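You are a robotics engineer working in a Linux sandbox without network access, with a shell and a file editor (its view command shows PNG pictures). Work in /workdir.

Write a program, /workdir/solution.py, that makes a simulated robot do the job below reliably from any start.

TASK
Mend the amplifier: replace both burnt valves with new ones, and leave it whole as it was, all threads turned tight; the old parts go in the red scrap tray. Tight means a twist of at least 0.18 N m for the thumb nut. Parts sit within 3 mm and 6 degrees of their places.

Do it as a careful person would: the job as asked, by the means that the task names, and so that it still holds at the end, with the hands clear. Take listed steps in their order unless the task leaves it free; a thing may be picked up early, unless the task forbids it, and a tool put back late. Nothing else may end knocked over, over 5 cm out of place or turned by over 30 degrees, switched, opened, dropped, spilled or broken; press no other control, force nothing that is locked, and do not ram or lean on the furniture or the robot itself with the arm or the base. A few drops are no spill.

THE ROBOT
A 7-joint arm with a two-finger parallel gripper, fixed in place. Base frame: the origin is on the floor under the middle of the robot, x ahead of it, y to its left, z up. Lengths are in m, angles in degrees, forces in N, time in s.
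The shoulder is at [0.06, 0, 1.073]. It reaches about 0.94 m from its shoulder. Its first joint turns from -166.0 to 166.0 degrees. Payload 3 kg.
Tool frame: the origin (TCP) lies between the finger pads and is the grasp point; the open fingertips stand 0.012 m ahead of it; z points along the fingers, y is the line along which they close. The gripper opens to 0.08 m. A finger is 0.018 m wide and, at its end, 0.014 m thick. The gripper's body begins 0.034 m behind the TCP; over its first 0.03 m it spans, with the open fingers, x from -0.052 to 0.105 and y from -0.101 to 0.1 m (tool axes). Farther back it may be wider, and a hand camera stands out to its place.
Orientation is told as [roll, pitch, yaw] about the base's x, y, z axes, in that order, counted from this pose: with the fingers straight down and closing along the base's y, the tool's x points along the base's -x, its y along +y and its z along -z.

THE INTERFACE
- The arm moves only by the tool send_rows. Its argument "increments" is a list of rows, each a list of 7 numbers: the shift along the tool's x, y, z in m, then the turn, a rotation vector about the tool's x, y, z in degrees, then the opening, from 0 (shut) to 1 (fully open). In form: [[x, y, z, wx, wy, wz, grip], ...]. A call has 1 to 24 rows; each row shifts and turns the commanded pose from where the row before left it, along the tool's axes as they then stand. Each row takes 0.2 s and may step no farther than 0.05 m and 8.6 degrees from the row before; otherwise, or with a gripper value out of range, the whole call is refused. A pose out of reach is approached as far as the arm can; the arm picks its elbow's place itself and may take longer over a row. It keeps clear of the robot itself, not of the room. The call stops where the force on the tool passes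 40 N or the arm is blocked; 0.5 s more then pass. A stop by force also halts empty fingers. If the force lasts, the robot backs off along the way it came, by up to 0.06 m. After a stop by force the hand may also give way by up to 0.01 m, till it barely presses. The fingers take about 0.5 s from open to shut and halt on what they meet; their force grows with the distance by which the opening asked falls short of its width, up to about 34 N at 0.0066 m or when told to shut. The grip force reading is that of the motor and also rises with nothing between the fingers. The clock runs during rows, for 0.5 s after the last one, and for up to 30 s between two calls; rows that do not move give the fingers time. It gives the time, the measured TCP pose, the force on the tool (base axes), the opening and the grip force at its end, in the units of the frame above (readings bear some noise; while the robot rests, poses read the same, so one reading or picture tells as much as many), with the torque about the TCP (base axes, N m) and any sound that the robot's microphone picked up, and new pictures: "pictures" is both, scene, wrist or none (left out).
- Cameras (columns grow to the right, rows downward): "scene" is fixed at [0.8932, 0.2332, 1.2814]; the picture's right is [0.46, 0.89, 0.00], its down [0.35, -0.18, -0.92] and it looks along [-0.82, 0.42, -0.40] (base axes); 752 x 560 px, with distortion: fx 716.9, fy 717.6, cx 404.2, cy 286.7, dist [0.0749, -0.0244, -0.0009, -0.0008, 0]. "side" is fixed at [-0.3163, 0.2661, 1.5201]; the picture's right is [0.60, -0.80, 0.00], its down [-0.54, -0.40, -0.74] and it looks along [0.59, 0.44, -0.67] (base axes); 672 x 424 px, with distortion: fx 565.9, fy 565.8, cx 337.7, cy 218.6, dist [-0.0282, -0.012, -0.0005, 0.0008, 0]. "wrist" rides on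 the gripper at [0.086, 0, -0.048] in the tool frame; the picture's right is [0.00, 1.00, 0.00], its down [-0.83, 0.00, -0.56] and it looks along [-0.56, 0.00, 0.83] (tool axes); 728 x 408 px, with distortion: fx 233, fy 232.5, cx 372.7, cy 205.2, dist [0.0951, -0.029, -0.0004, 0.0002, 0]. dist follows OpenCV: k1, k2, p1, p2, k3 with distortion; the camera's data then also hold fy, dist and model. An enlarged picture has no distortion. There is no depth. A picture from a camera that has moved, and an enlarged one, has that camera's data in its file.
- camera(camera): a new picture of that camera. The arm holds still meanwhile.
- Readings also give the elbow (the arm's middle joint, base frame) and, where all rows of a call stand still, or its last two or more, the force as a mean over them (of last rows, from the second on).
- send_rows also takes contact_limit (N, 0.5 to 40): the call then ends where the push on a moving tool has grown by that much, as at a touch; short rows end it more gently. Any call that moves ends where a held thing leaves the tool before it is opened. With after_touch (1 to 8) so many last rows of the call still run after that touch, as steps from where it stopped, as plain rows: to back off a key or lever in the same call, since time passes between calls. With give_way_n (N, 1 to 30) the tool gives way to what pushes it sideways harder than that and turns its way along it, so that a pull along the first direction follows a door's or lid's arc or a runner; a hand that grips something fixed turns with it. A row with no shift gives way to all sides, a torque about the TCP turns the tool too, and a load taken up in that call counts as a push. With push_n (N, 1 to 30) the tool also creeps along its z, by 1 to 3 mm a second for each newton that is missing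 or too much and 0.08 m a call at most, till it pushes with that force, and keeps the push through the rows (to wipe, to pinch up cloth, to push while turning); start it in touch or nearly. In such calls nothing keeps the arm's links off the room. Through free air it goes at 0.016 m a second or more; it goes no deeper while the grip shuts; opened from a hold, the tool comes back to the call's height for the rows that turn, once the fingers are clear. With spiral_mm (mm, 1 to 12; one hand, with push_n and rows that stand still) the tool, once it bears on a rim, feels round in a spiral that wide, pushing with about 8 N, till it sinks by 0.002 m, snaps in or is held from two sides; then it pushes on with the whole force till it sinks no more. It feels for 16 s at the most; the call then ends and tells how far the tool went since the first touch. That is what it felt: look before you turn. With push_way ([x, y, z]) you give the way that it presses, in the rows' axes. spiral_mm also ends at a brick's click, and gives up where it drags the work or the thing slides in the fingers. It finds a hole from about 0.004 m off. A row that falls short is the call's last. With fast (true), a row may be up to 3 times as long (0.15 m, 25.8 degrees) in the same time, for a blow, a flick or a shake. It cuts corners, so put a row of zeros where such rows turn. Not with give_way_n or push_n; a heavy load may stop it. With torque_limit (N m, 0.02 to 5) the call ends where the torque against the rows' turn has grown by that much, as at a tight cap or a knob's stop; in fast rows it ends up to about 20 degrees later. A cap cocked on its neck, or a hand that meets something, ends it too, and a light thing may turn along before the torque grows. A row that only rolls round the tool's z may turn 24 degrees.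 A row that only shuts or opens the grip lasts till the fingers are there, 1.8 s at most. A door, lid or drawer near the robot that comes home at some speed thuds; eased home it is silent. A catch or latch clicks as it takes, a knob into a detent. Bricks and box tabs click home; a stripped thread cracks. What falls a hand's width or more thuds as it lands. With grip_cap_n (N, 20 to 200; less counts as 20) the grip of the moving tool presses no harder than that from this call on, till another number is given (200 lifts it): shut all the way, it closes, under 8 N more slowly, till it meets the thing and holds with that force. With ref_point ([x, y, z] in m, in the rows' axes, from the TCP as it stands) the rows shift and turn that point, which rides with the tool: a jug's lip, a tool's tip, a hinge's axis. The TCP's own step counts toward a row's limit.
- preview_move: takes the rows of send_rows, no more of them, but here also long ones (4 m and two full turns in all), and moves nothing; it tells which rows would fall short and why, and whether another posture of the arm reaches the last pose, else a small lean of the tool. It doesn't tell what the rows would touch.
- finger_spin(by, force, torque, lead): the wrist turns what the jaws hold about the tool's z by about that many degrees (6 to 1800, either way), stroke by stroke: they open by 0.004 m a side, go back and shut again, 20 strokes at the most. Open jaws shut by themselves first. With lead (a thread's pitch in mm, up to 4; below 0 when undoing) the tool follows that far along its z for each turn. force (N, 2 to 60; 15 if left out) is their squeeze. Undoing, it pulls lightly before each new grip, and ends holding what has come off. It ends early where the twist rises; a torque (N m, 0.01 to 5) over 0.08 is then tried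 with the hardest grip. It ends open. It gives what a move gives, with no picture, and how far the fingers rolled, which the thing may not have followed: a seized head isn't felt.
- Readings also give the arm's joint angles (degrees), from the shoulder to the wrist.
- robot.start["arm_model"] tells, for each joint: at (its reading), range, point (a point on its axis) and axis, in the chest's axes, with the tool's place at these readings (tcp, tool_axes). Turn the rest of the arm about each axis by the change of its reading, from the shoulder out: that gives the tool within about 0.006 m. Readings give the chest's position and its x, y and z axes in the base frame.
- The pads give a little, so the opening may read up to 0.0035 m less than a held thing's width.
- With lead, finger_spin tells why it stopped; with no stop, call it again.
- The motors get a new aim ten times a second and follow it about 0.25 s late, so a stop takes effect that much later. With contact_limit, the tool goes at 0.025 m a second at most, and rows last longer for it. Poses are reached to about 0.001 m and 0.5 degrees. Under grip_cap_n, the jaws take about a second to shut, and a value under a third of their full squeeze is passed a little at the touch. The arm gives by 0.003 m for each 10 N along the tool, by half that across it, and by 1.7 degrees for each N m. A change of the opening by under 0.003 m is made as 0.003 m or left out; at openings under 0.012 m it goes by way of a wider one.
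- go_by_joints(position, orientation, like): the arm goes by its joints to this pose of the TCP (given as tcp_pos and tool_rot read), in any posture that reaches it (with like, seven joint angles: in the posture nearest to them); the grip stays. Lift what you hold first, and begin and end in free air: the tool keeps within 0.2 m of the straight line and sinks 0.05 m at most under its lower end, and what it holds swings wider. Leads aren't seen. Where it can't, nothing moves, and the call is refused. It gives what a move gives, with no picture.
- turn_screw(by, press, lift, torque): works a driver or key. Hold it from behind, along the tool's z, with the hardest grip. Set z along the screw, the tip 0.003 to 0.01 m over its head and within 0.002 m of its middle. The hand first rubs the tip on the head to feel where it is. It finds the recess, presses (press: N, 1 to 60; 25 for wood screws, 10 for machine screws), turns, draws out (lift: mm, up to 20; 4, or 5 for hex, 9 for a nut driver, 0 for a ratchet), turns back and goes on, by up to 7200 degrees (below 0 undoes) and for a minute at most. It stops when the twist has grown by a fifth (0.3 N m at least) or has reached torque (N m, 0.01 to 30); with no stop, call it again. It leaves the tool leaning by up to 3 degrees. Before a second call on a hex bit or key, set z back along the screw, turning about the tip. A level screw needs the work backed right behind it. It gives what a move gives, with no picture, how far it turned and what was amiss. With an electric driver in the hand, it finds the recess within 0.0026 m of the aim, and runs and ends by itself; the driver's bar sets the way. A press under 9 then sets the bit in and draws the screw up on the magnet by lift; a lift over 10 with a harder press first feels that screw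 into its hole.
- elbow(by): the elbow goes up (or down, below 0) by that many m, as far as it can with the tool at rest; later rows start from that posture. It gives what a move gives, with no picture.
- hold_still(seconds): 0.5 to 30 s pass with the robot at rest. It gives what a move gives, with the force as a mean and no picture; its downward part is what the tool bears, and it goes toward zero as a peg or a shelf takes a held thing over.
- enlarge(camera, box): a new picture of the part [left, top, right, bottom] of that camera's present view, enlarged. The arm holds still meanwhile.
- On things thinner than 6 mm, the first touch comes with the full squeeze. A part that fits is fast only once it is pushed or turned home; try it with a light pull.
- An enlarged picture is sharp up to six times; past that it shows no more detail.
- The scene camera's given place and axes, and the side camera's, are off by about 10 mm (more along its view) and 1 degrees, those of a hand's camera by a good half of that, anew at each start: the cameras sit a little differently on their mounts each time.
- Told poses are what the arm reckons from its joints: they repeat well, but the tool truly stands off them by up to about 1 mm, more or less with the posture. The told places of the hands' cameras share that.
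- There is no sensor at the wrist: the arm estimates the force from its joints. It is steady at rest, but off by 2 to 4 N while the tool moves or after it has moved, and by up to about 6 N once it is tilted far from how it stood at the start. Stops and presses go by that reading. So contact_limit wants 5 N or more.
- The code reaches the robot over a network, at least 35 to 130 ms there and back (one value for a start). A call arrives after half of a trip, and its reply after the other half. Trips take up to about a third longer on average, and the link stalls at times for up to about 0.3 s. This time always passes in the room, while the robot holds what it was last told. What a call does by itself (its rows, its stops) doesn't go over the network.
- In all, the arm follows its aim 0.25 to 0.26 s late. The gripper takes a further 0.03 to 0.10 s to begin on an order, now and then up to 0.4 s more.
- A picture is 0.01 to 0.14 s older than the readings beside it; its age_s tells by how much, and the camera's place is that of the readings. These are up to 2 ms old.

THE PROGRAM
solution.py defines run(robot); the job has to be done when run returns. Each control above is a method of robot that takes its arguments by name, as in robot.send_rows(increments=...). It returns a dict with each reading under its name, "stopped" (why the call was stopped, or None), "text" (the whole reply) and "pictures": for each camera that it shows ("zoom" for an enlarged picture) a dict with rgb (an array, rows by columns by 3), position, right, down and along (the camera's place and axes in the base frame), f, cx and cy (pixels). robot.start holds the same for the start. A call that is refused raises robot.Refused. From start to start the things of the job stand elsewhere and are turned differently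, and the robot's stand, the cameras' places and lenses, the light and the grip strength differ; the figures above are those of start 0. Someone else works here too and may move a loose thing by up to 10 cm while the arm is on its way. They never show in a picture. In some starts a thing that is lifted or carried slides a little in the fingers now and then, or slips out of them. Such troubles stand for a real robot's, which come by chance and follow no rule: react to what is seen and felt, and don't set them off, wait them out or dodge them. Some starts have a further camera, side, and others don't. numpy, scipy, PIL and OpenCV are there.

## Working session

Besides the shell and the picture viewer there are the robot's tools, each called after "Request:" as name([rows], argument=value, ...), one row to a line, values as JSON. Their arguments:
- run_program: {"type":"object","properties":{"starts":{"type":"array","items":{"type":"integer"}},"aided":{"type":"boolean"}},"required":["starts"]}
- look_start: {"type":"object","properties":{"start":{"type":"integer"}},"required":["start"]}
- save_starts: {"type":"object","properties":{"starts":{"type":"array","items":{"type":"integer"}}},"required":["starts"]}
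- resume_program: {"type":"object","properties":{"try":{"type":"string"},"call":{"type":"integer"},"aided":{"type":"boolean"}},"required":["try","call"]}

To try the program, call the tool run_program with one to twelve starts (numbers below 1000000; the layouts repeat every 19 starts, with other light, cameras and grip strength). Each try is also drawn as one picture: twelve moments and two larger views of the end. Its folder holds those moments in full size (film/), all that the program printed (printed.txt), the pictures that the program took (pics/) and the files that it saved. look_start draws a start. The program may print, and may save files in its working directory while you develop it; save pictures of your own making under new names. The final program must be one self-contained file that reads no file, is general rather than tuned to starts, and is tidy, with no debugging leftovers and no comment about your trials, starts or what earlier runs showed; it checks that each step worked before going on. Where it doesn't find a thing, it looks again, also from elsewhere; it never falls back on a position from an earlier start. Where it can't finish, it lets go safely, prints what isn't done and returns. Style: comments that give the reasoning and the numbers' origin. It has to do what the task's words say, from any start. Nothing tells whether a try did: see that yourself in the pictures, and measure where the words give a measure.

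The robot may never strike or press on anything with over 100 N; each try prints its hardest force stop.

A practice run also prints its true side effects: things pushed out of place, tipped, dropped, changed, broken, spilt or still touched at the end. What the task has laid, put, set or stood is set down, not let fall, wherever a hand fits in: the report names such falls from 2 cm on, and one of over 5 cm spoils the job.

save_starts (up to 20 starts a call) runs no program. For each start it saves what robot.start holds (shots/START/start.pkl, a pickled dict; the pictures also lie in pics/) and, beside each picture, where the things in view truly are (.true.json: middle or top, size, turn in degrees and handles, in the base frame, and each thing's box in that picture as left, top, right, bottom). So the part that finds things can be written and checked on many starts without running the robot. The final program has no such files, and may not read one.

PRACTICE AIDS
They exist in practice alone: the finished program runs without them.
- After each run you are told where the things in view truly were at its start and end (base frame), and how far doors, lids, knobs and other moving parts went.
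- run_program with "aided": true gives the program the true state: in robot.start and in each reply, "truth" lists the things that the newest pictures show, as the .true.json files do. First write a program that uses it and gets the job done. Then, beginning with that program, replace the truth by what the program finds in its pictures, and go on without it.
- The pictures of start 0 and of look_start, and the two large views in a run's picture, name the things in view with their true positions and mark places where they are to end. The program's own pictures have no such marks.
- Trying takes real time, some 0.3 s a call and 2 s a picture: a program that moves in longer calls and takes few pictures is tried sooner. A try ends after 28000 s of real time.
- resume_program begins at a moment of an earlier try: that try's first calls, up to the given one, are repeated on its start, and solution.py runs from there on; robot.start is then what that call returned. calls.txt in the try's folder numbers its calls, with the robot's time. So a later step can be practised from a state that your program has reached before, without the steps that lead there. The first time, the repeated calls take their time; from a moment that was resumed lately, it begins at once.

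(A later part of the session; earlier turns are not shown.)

View /workdir/pics/m_scene0.png

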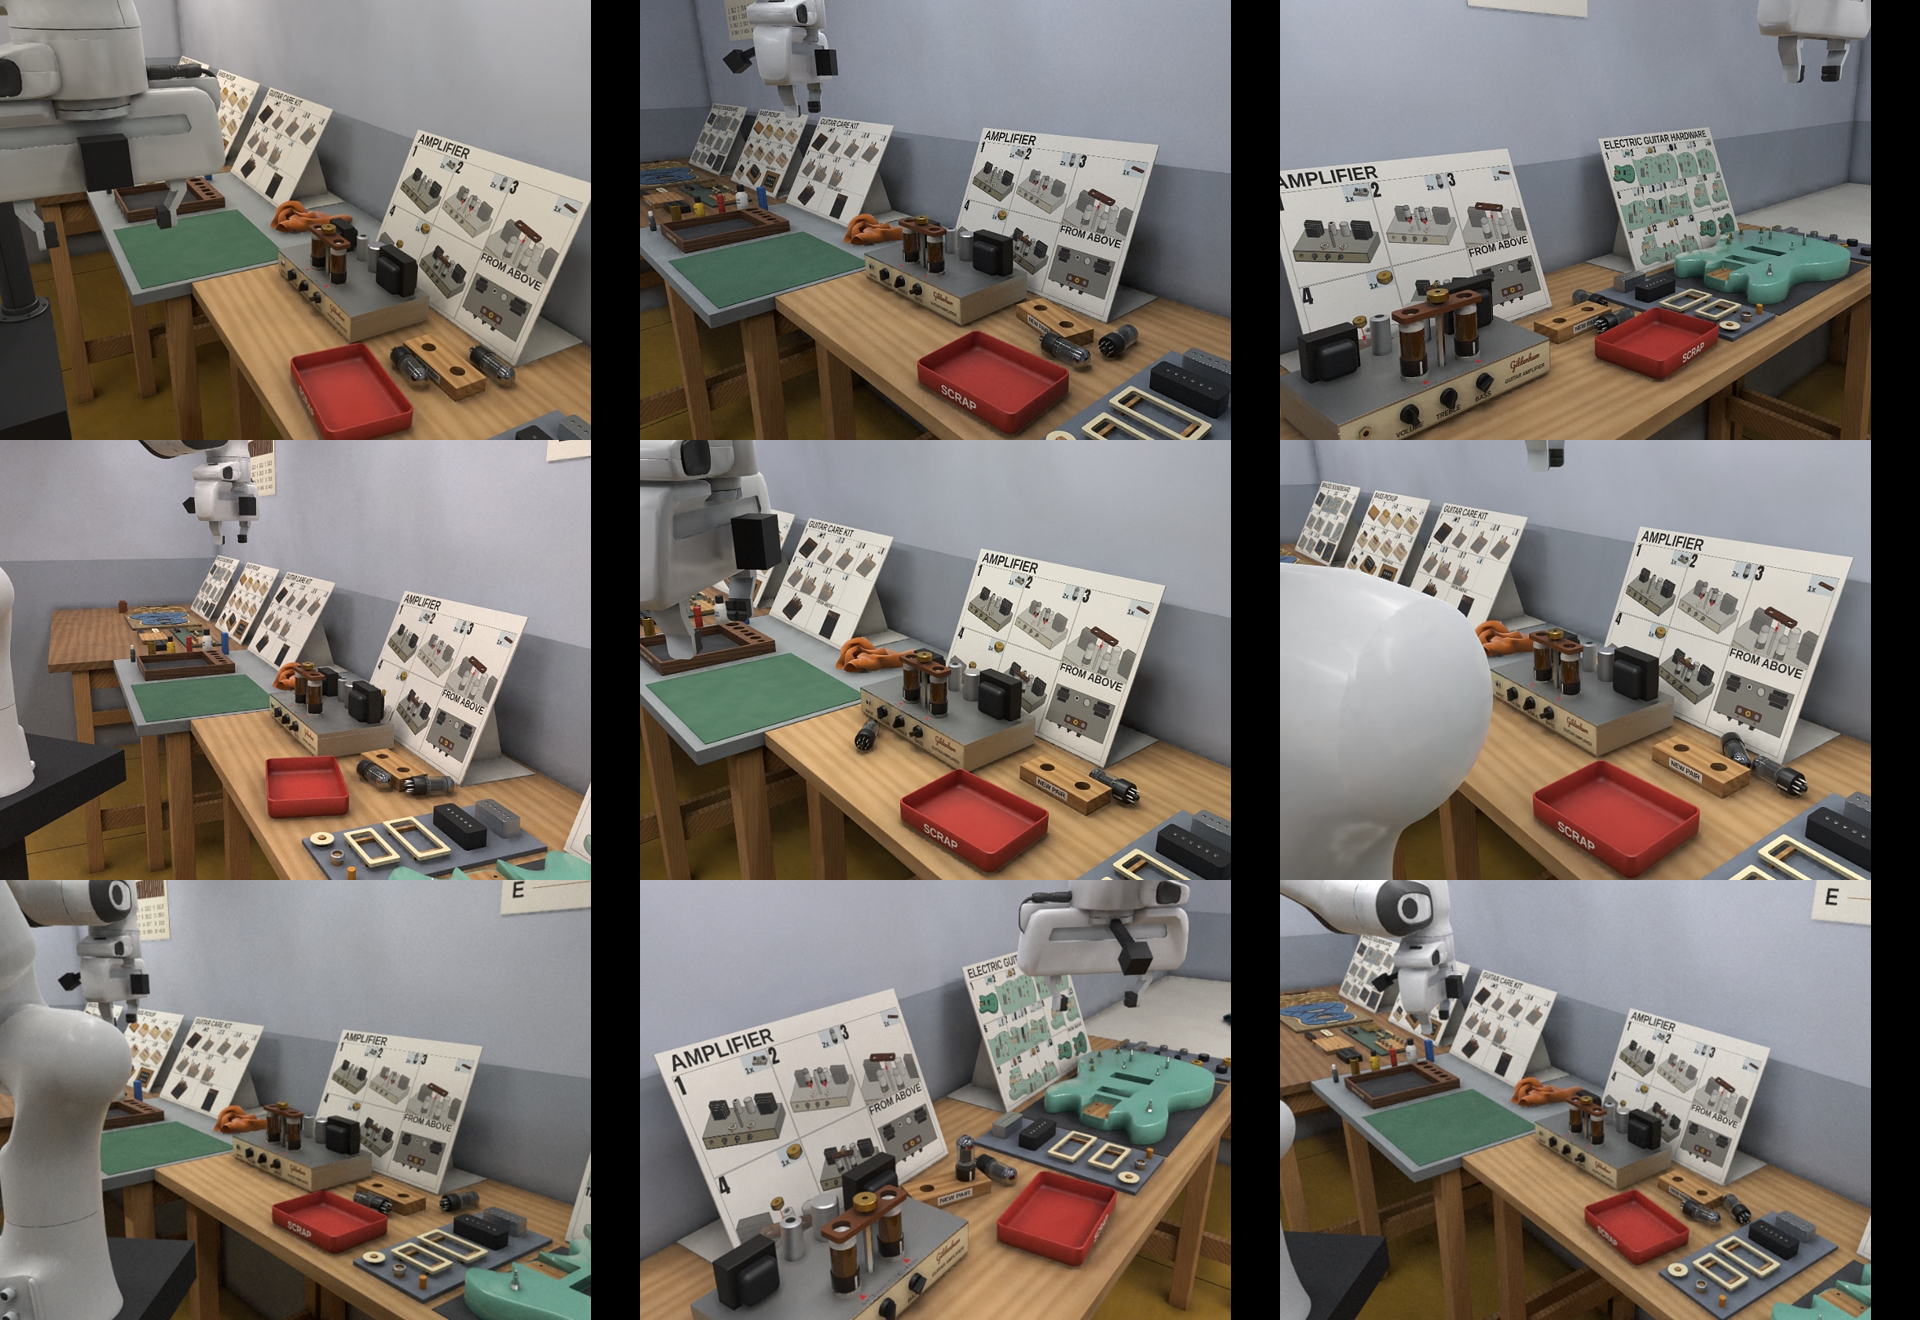

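View /workdir/pics/m_scene1.png

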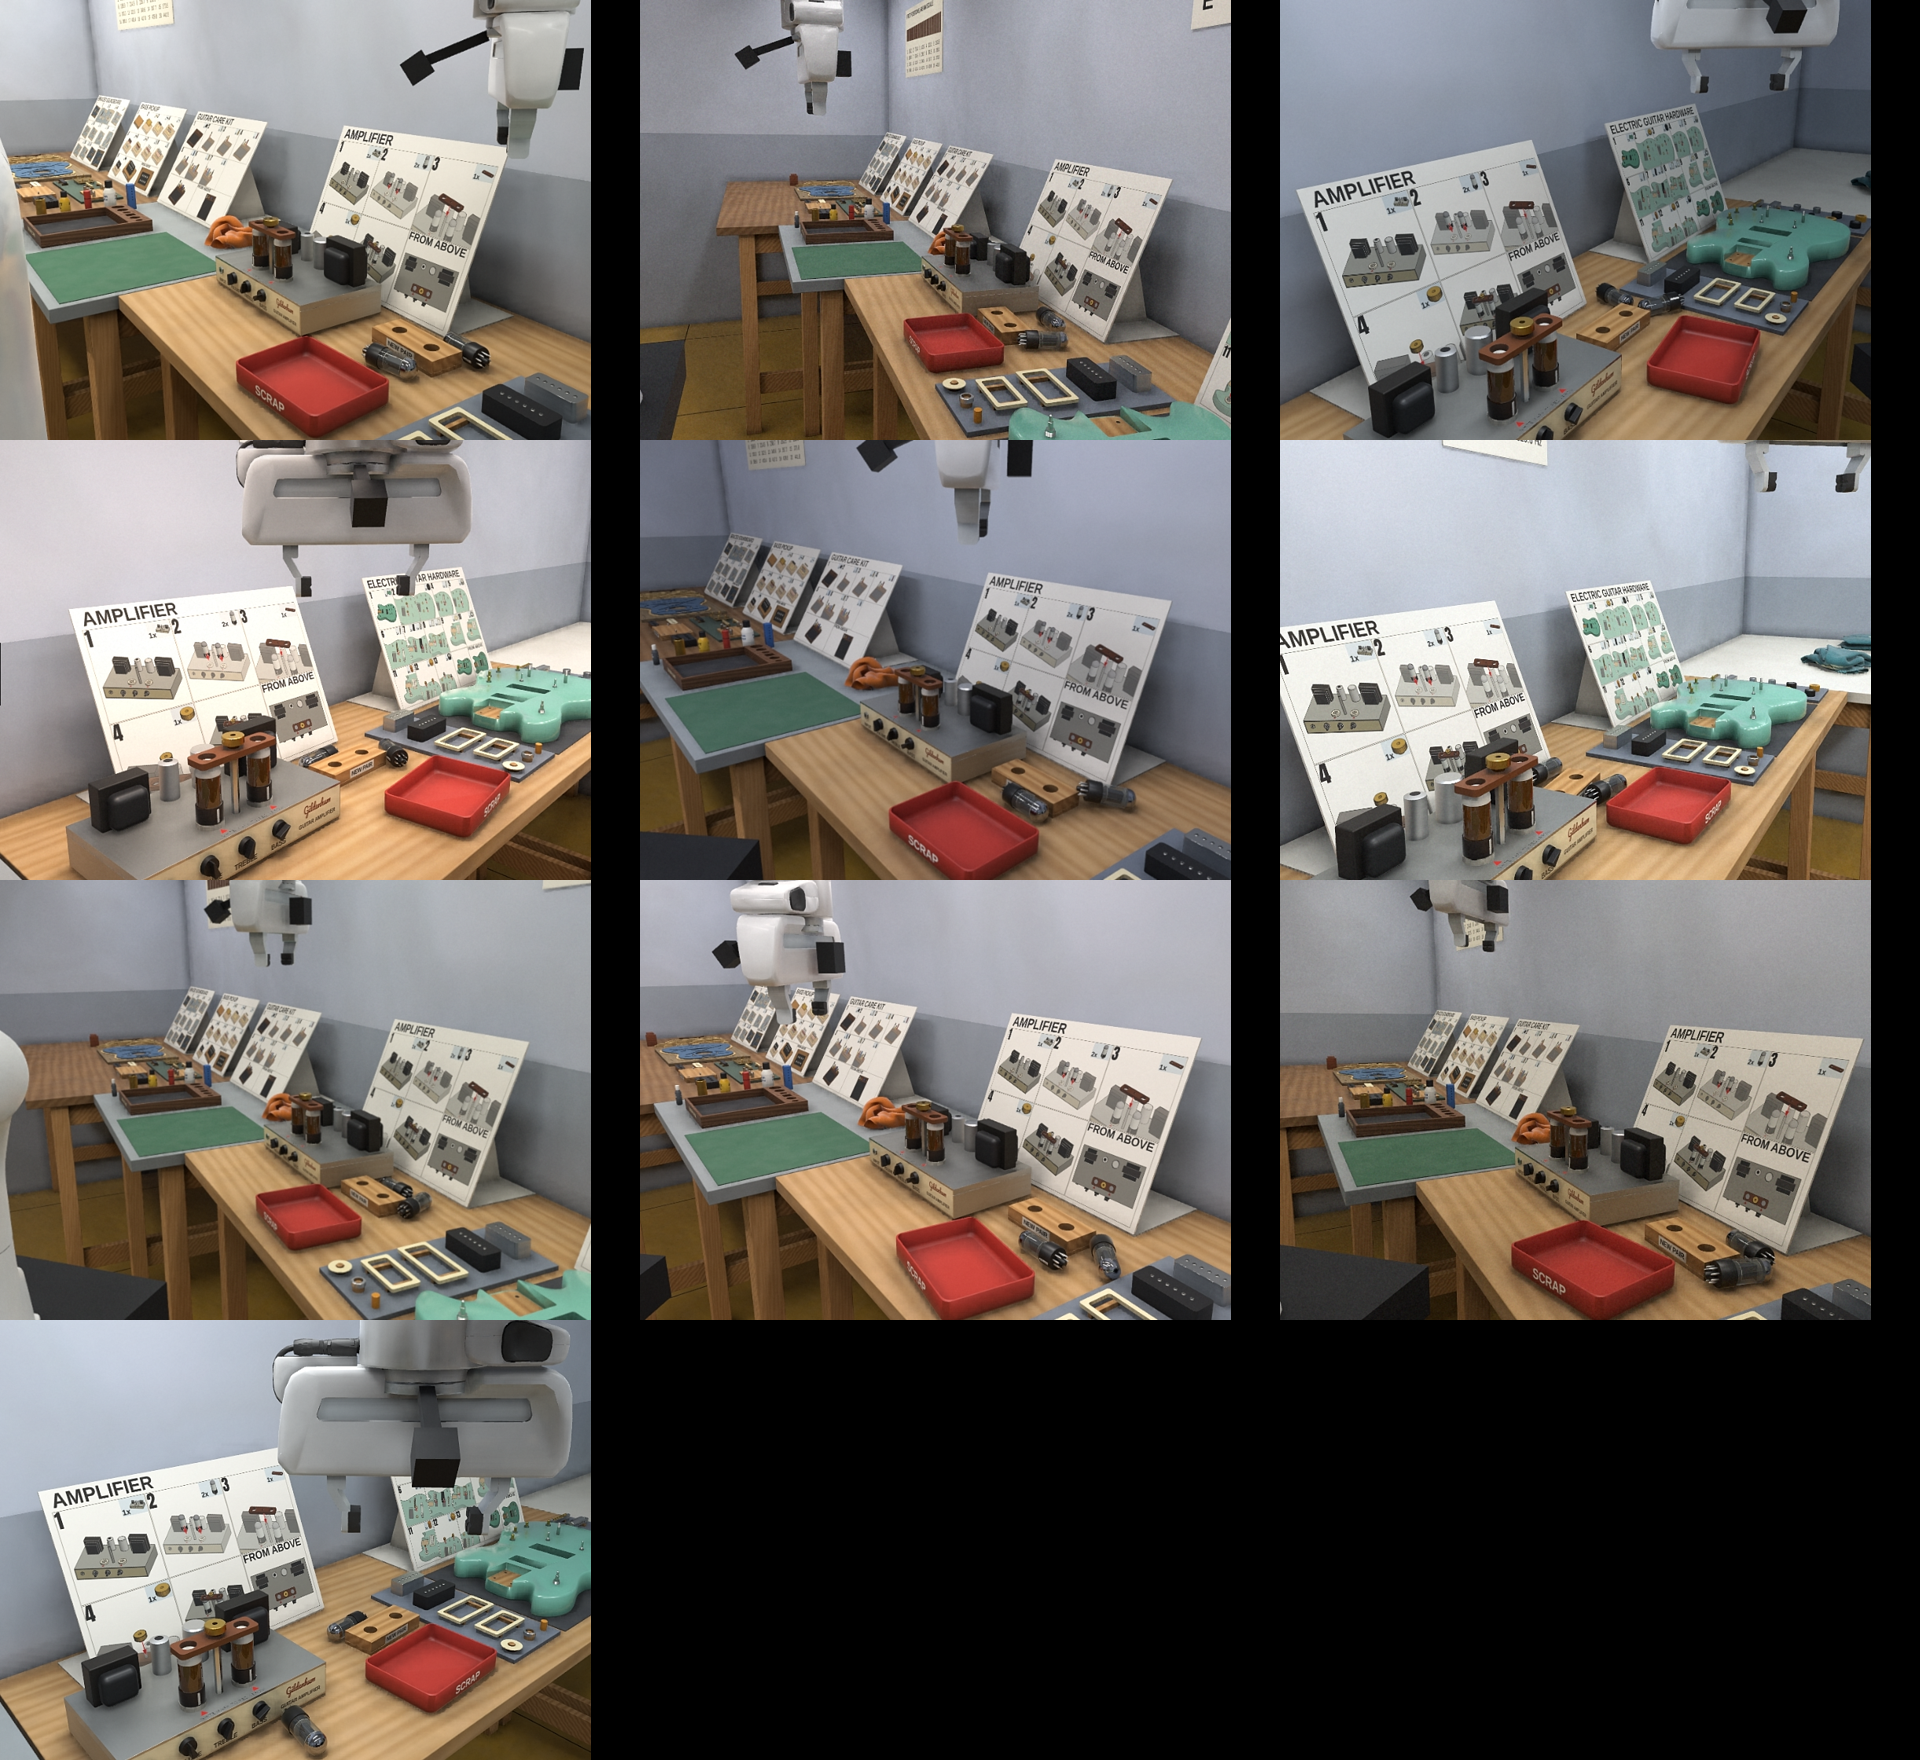

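```bash
cd /workdir; cat > solution.py <<'EOF'
import numpy as np
def run(robot):
    print(robot.start.get('truth'))
    for box in ([90,200,440,460],[100,400,360,560],[210,360,370,500],[380,360,540,440],[420,380,520,440],[230,380,350,470]):
        r=robot.enlarge(camera='scene',box=box)
        print({k:(v if k!='rgb' else v.shape) for k,v in r['pictures']['zoom'].items()})
        print(r['text'])
EOF
```

```text
(no output)
```

Request:
run_program(starts=[12], aided=true)

```text
start 12: the program ran to its end; ended at 1 s after 6 calls; force stops 0; side effects: none; picture: runs/002_start12/film.png
truly, at the start (base frame, m): retainer bar middle [0.492, 0.407, 0.874], turned -45.0 degrees; power valve middle [0.742, 0.295, 0.755], turned -146.0 degrees; power valve middle [0.762, 0.17, 0.756], turned 77.0 degrees; thumb nut middle [0.491, 0.407, 0.885], turned -45.0 degrees; burnt valve middle [0.465, 0.433, 0.829], turned -45.0 degrees; burnt valve middle [0.518, 0.38, 0.829], turned -45.0 degrees; red scrap tray top [0.608, 0.115, 0.744], turned 142.0 degrees; amplifier chassis middle [0.516, 0.431, 0.815], turned -45.0 degrees; scrap tray middle [0.608, 0.115, 0.756], turned -38.0 degrees
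truly, at the end (base frame, m): retainer bar middle [0.492, 0.407, 0.874], turned -45.0 degrees; power valve middle [0.742, 0.295, 0.755], turned -146.0 degrees; power valve middle [0.762, 0.17, 0.756], turned 77.0 degrees; thumb nut middle [0.491, 0.407, 0.885], turned -45.0 degrees; burnt valve middle [0.465, 0.433, 0.829], turned -45.0 degrees; burnt valve middle [0.518, 0.38, 0.829], turned -45.0 degrees; red scrap tray top [0.608, 0.115, 0.744], turned 142.0 degrees; amplifier chassis middle [0.516, 0.431, 0.815], turned -45.0 degrees; scrap tray middle [0.608, 0.115, 0.756], turned -38.0 degrees
burnt valve', 'centre': [0.465, 0.433, 0.829], 'size': [0.032, 0.032, 0.086], 'yaw': -45.0, 'tilt': 0, 'foot_top_z': [0.786, 0.872]}, {'name': 'burnt valve', 'centre': [0.518, 0.38, 0.829], 'size': [0.032, 0.032, 0.086], 'yaw': -45.0, 'tilt': 0, 'foot_top_z': [0.786, 0.872]}, {'name': 'red scrap tray', 'top': [0.608, 0.115, 0.744], 'size': [0.16, 0.114], 'yaw': 142.0}, {'name': 'amplifier chassis', 'centre': [0.516, 0.431, 0.815], 'size': [0.3, 0.174, 0.15], 'yaw': -45.0, 'tilt': 0, 'foot_top_z': [0.74, 0.89]}, {'name': 'scrap tray', 'centre': [0.608, 0.115, 0.756], 'size': [0.17, 0.125, 0.032], 'yaw': -38.0, 'tilt': 0, 'foot_top_z': [0.74, 0.772]}]
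{'position': array([-0.1603,  0.3144,  1.1344]), 'right': array([-0.0357, -0.9994,  0.    ]), 'down': array([-0.2206,  0.0079, -0.9753]), 'along': array([ 0.9747, -0.0349, -0.2208]), 'f': 1583.1, 'cx': 672.7, 'cy': 187.1, 'age_s': 0.115, 'rgb': (561, 752, 3)}
2.17 times; it has an f, cx and cy of its own
{'position': array([-0.1603,  0.3144,  1.1344]), 'right': array([-0.0357, -0.9994,  0.    ]), 'down': array([-0.2206,  0.0079, -0.9753]), 'along': array([ 0.9747, -0.0349, -0.2208]), 'f': 2145.0, 'cx': 880.1, 'cy': -280.6, 'age_s': 0.096, 'rgb': (561, 752, 3)}
2.93 times; it has an f, cx and cy of its own
{'position': array([-0.1603,  0.3144,  1.1344]), 'right': array([-0.0357, -0.9994,  0.    ]), 'down': array([-0.2206,  0.0079, -0.9753]), 'along': array([ 0.9747, -0.0349, -0.2208]), 'f': 2948.6, 'cx': 833.7, 'cy': -294.1, 'age_s': 0.119, 'rgb': (561, 752, 3)}
4.03 times; it has an f, cx and cy of its own
{'position': array([-0.1603,  0.3144,  1.1344]), 'right': array([-0.0357, -0.9994,  0.    ]), 'down': array([-0.2206,  0.0079, -0.9753]), 'along': array([ 0.9747, -0.0349, -0.2208]), 'f': 3444.7, 'cx': 113.7, 'cy': -251.6, 'age_s': 0.11, 'rgb': (561, 752, 3)}
4.71 times; it has an f, cx and cy of its own
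{'position': array([-0.1603,  0.3144,  1.1344]), 'right': array([-0.0357, -0.9994,  0.    ]), 'down': array([-0.2206,  0.0079, -0.9753]), 'along': array([ 0.9747, -0.0349, -0.2208]), 'f': 5508.6, 'cx': -118.9, 'cy': -645.5, 'age_s': 0.123, 'rgb': (561, 752, 3)}
7.54 times; it has an f, cx and cy of its own
{'position': array([-0.1603,  0.3144,  1.1344]), 'right': array([-0.0357, -0.9994,  0.    ]), 'down': array([-0.2206,  0.0079, -0.9753]), 'along': array([ 0.9747, -0.0349, -0.2208]), 'f': 4577.4, 'cx': 1087.2, 'cy': -580.8, 'age_s': 0.114, 'rgb': (561, 752, 3)}
6.26 times; it has an f, cx and cy of its own
```

```bash
cd /workdir; ls -R runs/002_start12; cat runs/002_start12/calls.txt; cat > mont.py <<'EOF'
import sys
from PIL import Image
def mont(files,out,cols=3,W=None):
    ims=[Image.open(f).convert('RGB') for f in files]
    if W:
        ims=[im.resize((W,int(im.height*W/im.width)),Image.LANCZOS) for im in ims]
    w=max(i.width for i in ims); h=max(i.height for i in ims)
    rows=(len(ims)+cols-1)//cols
    M=Image.new('RGB',(w*cols,h*rows))
    for k,im in enumerate(ims): M.paste(im,((k%cols)*w,(k//cols)*h))
    M.save(out)
if __name__=='__main__':
    mont(sys.argv[4:],sys.argv[1],int(sys.argv[2]),int(sys.argv[3]) or None)
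EOF
python3 mont.py pics/a.png 2 0 runs/002_start12/pics/*zoom*.png
```

```text
runs/002_start12:
calls.txt
film
film.png
pics
printed.txt
solution.py

runs/002_start12/film:
00_0s.png
01_0s.png
02_0s.png
03_0s.png
04_0s.png
05_0s.png
06_1s.png
07_1s.png
08_1s.png
09_1s.png
10_1s.png
11_1s.png

runs/002_start12/pics:
000_scene.json
000_scene.png
000_side.json
000_side.png
000_wrist.json
000_wrist.png
001_zoom.json
001_zoom.png
002_zoom.json
002_zoom.png
003_zoom.json
003_zoom.png
004_zoom.json
004_zoom.png
005_zoom.json
005_zoom.png
006_zoom.json
006_zoom.png
1 0.1 s enlarge
2 0.1 s enlarge
3 0.2 s enlarge
4 0.3 s enlarge
5 0.4 s enlarge
6 0.5 s enlarge
```

View /workdir/pics/a.png

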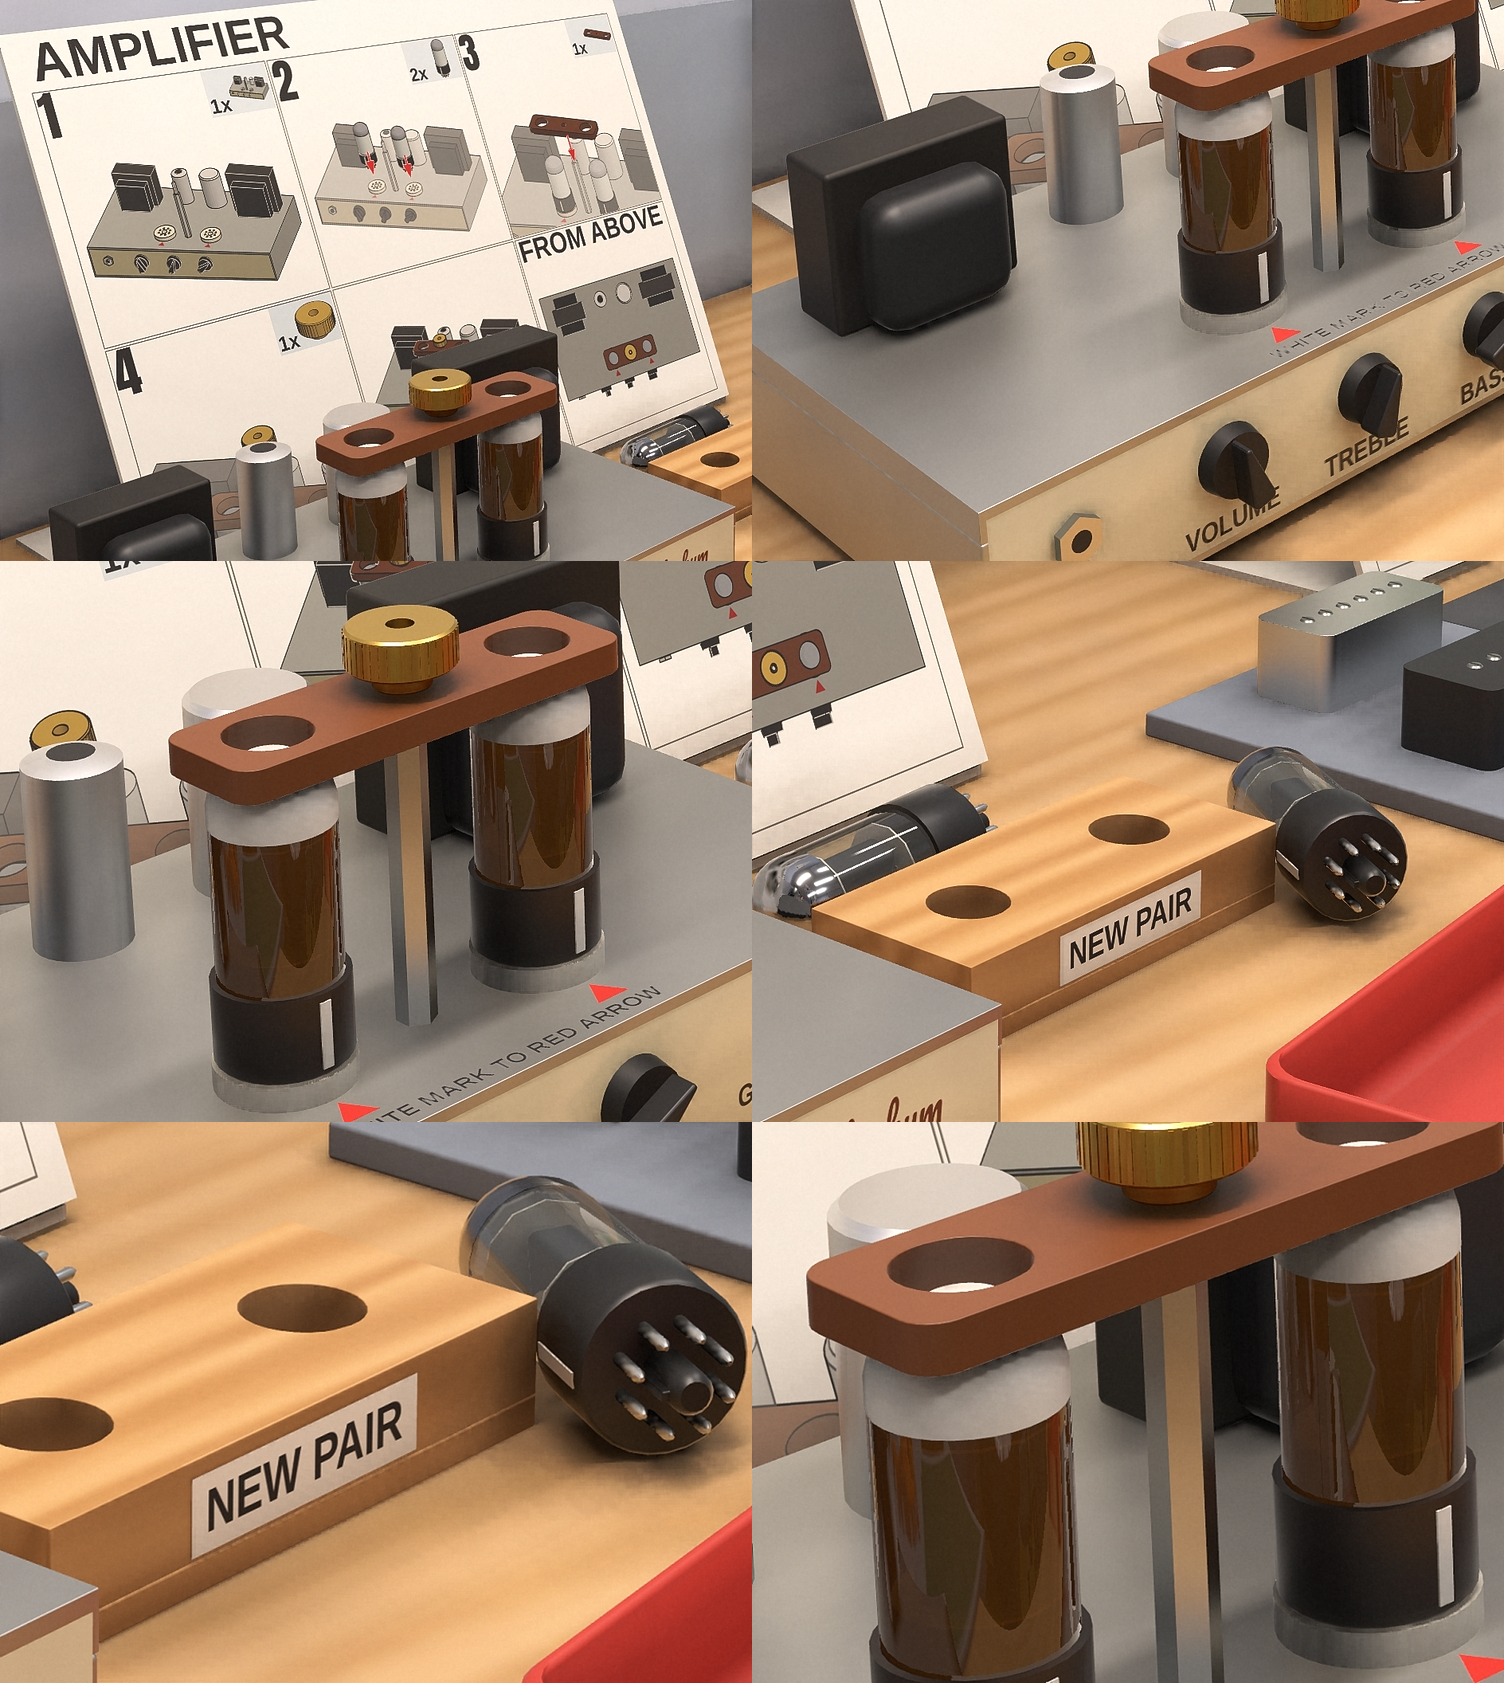

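```bash
mkdir -p /workdir/dev; cd /workdir/dev; cat > base0.py <<'EOF'
import numpy as np, pickle, time
from scipy.spatial.transform import Rotation as Rot
R0=np.diag([-1.,1.,-1.])
def rot_of(rpy): return Rot.from_euler('xyz',rpy,degrees=True).as_matrix()@R0
def rpy_of(R): return Rot.from_matrix(R@R0).as_euler('xyz',degrees=True)
def Rz(a): return Rot.from_euler('z',a,degrees=True).as_matrix()
def Ry(a): return Rot.from_euler('y',a,degrees=True).as_matrix()
def Rx(a): return Rot.from_euler('x',a,degrees=True).as_matrix()
def down(yaw): return Rz(yaw)@R0
class Arm:
    def __init__(s,robot):
        s.robot=robot; s.grip=float(min(1,robot.start['opening']/0.08)); s.take(robot.start); s.log=[]
    def take(s,r):
        s.r=r; s.p=np.array(r['tcp_pos'],float); s.R=rot_of(r['tool_rot']); return r
    def show(s,tag=''):
        r=s.r
        print(tag,'t',r['time'],'p',r['tcp_pos'],r['tool_rot'],'F',r['wrist_force'],'T',r['torque'],'open',r['opening'],r['grasp_force'],'q',r['joint angles'],'stop',r['stopped'])
    def rows_to(s,p,R,grip,step=0.04,turn=7.5):
        p=np.array(p,float)
        w=Rot.from_matrix(s.R.T@R).as_rotvec(degrees=True)
        n=int(max(1,np.ceil(np.linalg.norm(p-s.p)/step),np.ceil(np.linalg.norm(w)/turn)))
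        rows=[];Rk=s.R.copy();dR=Rot.from_rotvec(w/n,degrees=True).as_matrix()
        for k in range(n):
            rows.append([*(Rk.T@(p-s.p)/n),*(w/n),grip]);Rk=Rk@dR
        return [[float(x) for x in r] for r in rows]
    def go(s,p,R=None,grip=None,step=0.04,turn=7.5,**kw):
        R=s.R if R is None else R
        if grip is not None: s.grip=grip
        rows=s.rows_to(p,R,s.grip,step,turn)
        for i in range(0,len(rows),24):
            r=s.take(s.robot.send_rows(increments=rows[i:i+24],**kw))
            if r['stopped']: break
        return r
    def setgrip(s,g,**kw):
        s.grip=g
        return s.take(s.robot.send_rows(increments=[[0,0,0,0,0,0,g]],**kw))
    def pic(s,cam='wrist',tag=''):
        r=s.robot.camera(camera=cam); p=r['pictures'][cam]
        s.log.append(dict(tag=tag,pic=p,p=s.p.copy(),R=s.R.copy(),truth=r.get('truth')));return p
    def zoom(s,box,cam='wrist',tag=''):
        r=s.robot.enlarge(camera=cam,box=[int(b) for b in box]); p=r['pictures']['zoom']
        s.log.append(dict(tag=tag,pic=p,p=s.p.copy(),R=s.R.copy(),truth=r.get('truth')));return p
    def zoom_at(s,P,k=4,tag=''):
        c=s.R.T@(np.array(P)-s.p)-np.array([0.086,0,-0.048])
        z=c@[-0.5626,0,0.8267]; u=372.7+233*c[1]/z; v=205.2+233*(c@[-0.8267,0,-0.5626])/z
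        w,h=364/k,204/k
        u=np.clip(u,w,728-w);v=np.clip(v,h,408-h)
        return s.zoom([u-w,v-h,u+w,v+h],tag=tag)
    def save(s): pickle.dump(s.log,open('log.pkl','wb'))
def truth(r,name): return [t for t in r['truth'] if t['name']==name]
EOF
cat > e1.py <<'EOF'
def run(robot):
    a=Arm(robot)
    nut=np.array(truth(robot.start,'thumb nut')[0]['centre']); yaw=truth(robot.start,'retainer bar')[0]['yaw']
    A=Rz(yaw); O=np.array([nut[0],nut[1],0.74])
    W=lambda x,y,z: O+A@[x,y,z]
    R=down(yaw+90)
    # camera straight down
    Rc=R@Ry(34)
    print(robot.preview_move(increments=a.rows_to(W(0.1,0,0.4),R,1))['text'])
    a.go(W(0.1,-0.02,0.4),Rc);a.show()
    print(a.r['text'])
    a.pic()
    a.go(W(0.0,0.0,0.3),Rc);a.show()
    a.pic(); a.zoom_at(W(0,0.02,0.1),2.2); a.zoom_at(nut,6)
    a.go(W(0.25,0.03,0.25),Rc);a.show()
    a.pic(); a.zoom_at(W(0.28,0.05,0.0),2.5)
    for t in truth(robot.start,'power valve'): a.zoom_at(t['centre'],6)
    a.go(W(0,0,0.22),R);a.show()
    a.pic(); a.zoom_at(W(0,0,0.1),2.5)
    a.pic('scene'); a.pic('side')
    a.save()
EOF
cat base0.py e1.py > ../solution.py
```

```text
(no output)
```

Request:
run_program(starts=[13], aided=true)

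```text
start 13: the program ran to its end; ended at 9 s after 17 calls; force stops 0; side effects: none; picture: runs/003_start13/film.png
truly, at the start (base frame, m): retainer bar middle [0.315, 0.513, 0.874], turned -45.0 degrees; power valve middle [0.623, 0.362, 0.761], turned -2.0 degrees; power valve middle [0.505, 0.333, 0.755], turned 36.0 degrees; thumb nut middle [0.315, 0.513, 0.885], turned -45.0 degrees; burnt valve middle [0.288, 0.54, 0.829], turned -45.0 degrees; burnt valve middle [0.342, 0.486, 0.829], turned -45.0 degrees; red scrap tray top [0.426, 0.249, 0.744], turned 138.0 degrees; switch washer middle [0.523, 0.093, 0.756], turned -45.0 degrees; scrap tray middle [0.426, 0.249, 0.756], turned -42.0 degrees; switch nut middle [0.56, 0.057, 0.758], turned -45.0 degrees; small pickup ring middle [0.592, 0.097, 0.757], turned 45.0 degrees; large pickup ring middle [0.64, 0.145, 0.757], turned 45.0 degrees; switch tip middle [0.591, 0.025, 0.756], turned -45.0 degrees; parts board middle [0.648, 0.153, 0.749], turned -45.0 degrees
truly, at the end (base frame, m): retainer bar middle [0.315, 0.513, 0.874], turned -45.0 degrees; power valve middle [0.623, 0.362, 0.761], turned -2.0 degrees; power valve middle [0.505, 0.333, 0.755], turned 36.0 degrees; thumb nut middle [0.315, 0.513, 0.885], turned -45.0 degrees; burnt valve middle [0.288, 0.54, 0.829], turned -45.0 degrees; burnt valve middle [0.342, 0.486, 0.829], turned -45.0 degrees; red scrap tray top [0.426, 0.249, 0.744], turned 138.0 degrees; amplifier chassis middle [0.339, 0.537, 0.815], turned -45.0 degrees; leaflet middle [0.539, 0.611, 0.882], turned -44.0 degrees; valve holder middle [0.52, 0.383, 0.752], turned -44.0 degrees; scrap tray middle [0.426, 0.249, 0.756], turned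 -42.0 degrees; duster middle [0.152, 0.854, 0.757], its own corners [[0.063, 0.849, 0.741], [0.097, 0.788, 0.75], [0.246, 0.921, 0.741], [0.131, 0.937, 0.742]], 26% lying open
every row is in reach
 t 2.4 p [0.3707, 0.428, 1.1407] [-0.2, 33.8, 45.0] F [-0.3, 0.4, 2.4] T [-0.01, -0.16, -0.03] open 0.08 0.1 q [38.2, 18.9, 17.1, 82.0, 0.6, 113.3, 11.1] stop None
time: 2.4
tcp_pos: [0.3707, 0.428, 1.1407]
tool_rot: [-0.2, 33.8, 45.0]
wrist_force: [-0.3, 0.4, 2.4]
torque: [-0.01, -0.16, -0.03]
opening: 0.08
grasp_force: 0.1
joint angles: [38.2, 18.9, 17.1, 82.0, 0.6, 113.3, 11.1]
elbow: [0.1841, 0.1281, 1.3469]
joints allow a turn about the tool's z of: [110.0, -270.0]
chest position: [0.0001, 0.0, 1.073]
chest axes: [[1.0, 0.0, 0.0], [0.0, 1.0, 0.0], [0.0, 0.0, 1.0]]
 t 3.9 p [0.3145, 0.5133, 1.0395] [0.4, 34.3, 45.2] F [0.1, 0.0, 1.7] T [0.1, -0.14, 0.08] open 0.08 0.1 q [44.9, 29.3, 19.8, 82.2, 2.0, 102.4, 19.9] stop None
 t 6.2 p [0.5142, 0.3573, 0.9907] [-0.2, 34.0, 44.8] F [-0.1, 0.9, 1.7] T [-0.11, -0.03, 0.16] open 0.08 0.0 q [30.6, 32.3, 11.4, 83.0, -7.8, 99.4, -1.6] stop None
 t 8.7 p [0.3139, 0.5129, 0.9605] [0.1, -0.1, 45.0] F [0.8, -0.9, 1.5] T [-0.02, 0.02, 0.08] open 0.08 0.0 q [42.7, 12.6, 21.4, 120.7, -6.0, 47.6, 22.8] stop None
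```

```bash
cd /workdir; ls runs/003_start13 runs/003_start13/pics; P=runs/003_start13/pics; python3 mont.py pics/a.png 2 0 $(ls $P/*.png | grep -v 000_ | head -10)
```

```text
runs/003_start13:
calls.txt
film
film.png
log.pkl
pics
printed.txt
solution.py

runs/003_start13/pics:
000_scene.json
000_scene.png
000_side.json
000_side.png
000_wrist.json
000_wrist.png
003_wrist.json
003_wrist.png
005_wrist.json
005_wrist.png
006_zoom.json
006_zoom.png
007_zoom.json
007_zoom.png
010_wrist.json
010_wrist.png
011_zoom.json
011_zoom.png
012_zoom.json
012_zoom.png
013_zoom.json
013_zoom.png
015_wrist.json
015_wrist.png
016_zoom.json
016_zoom.png
017_scene.json
017_scene.png
018_side.json
018_side.png
```

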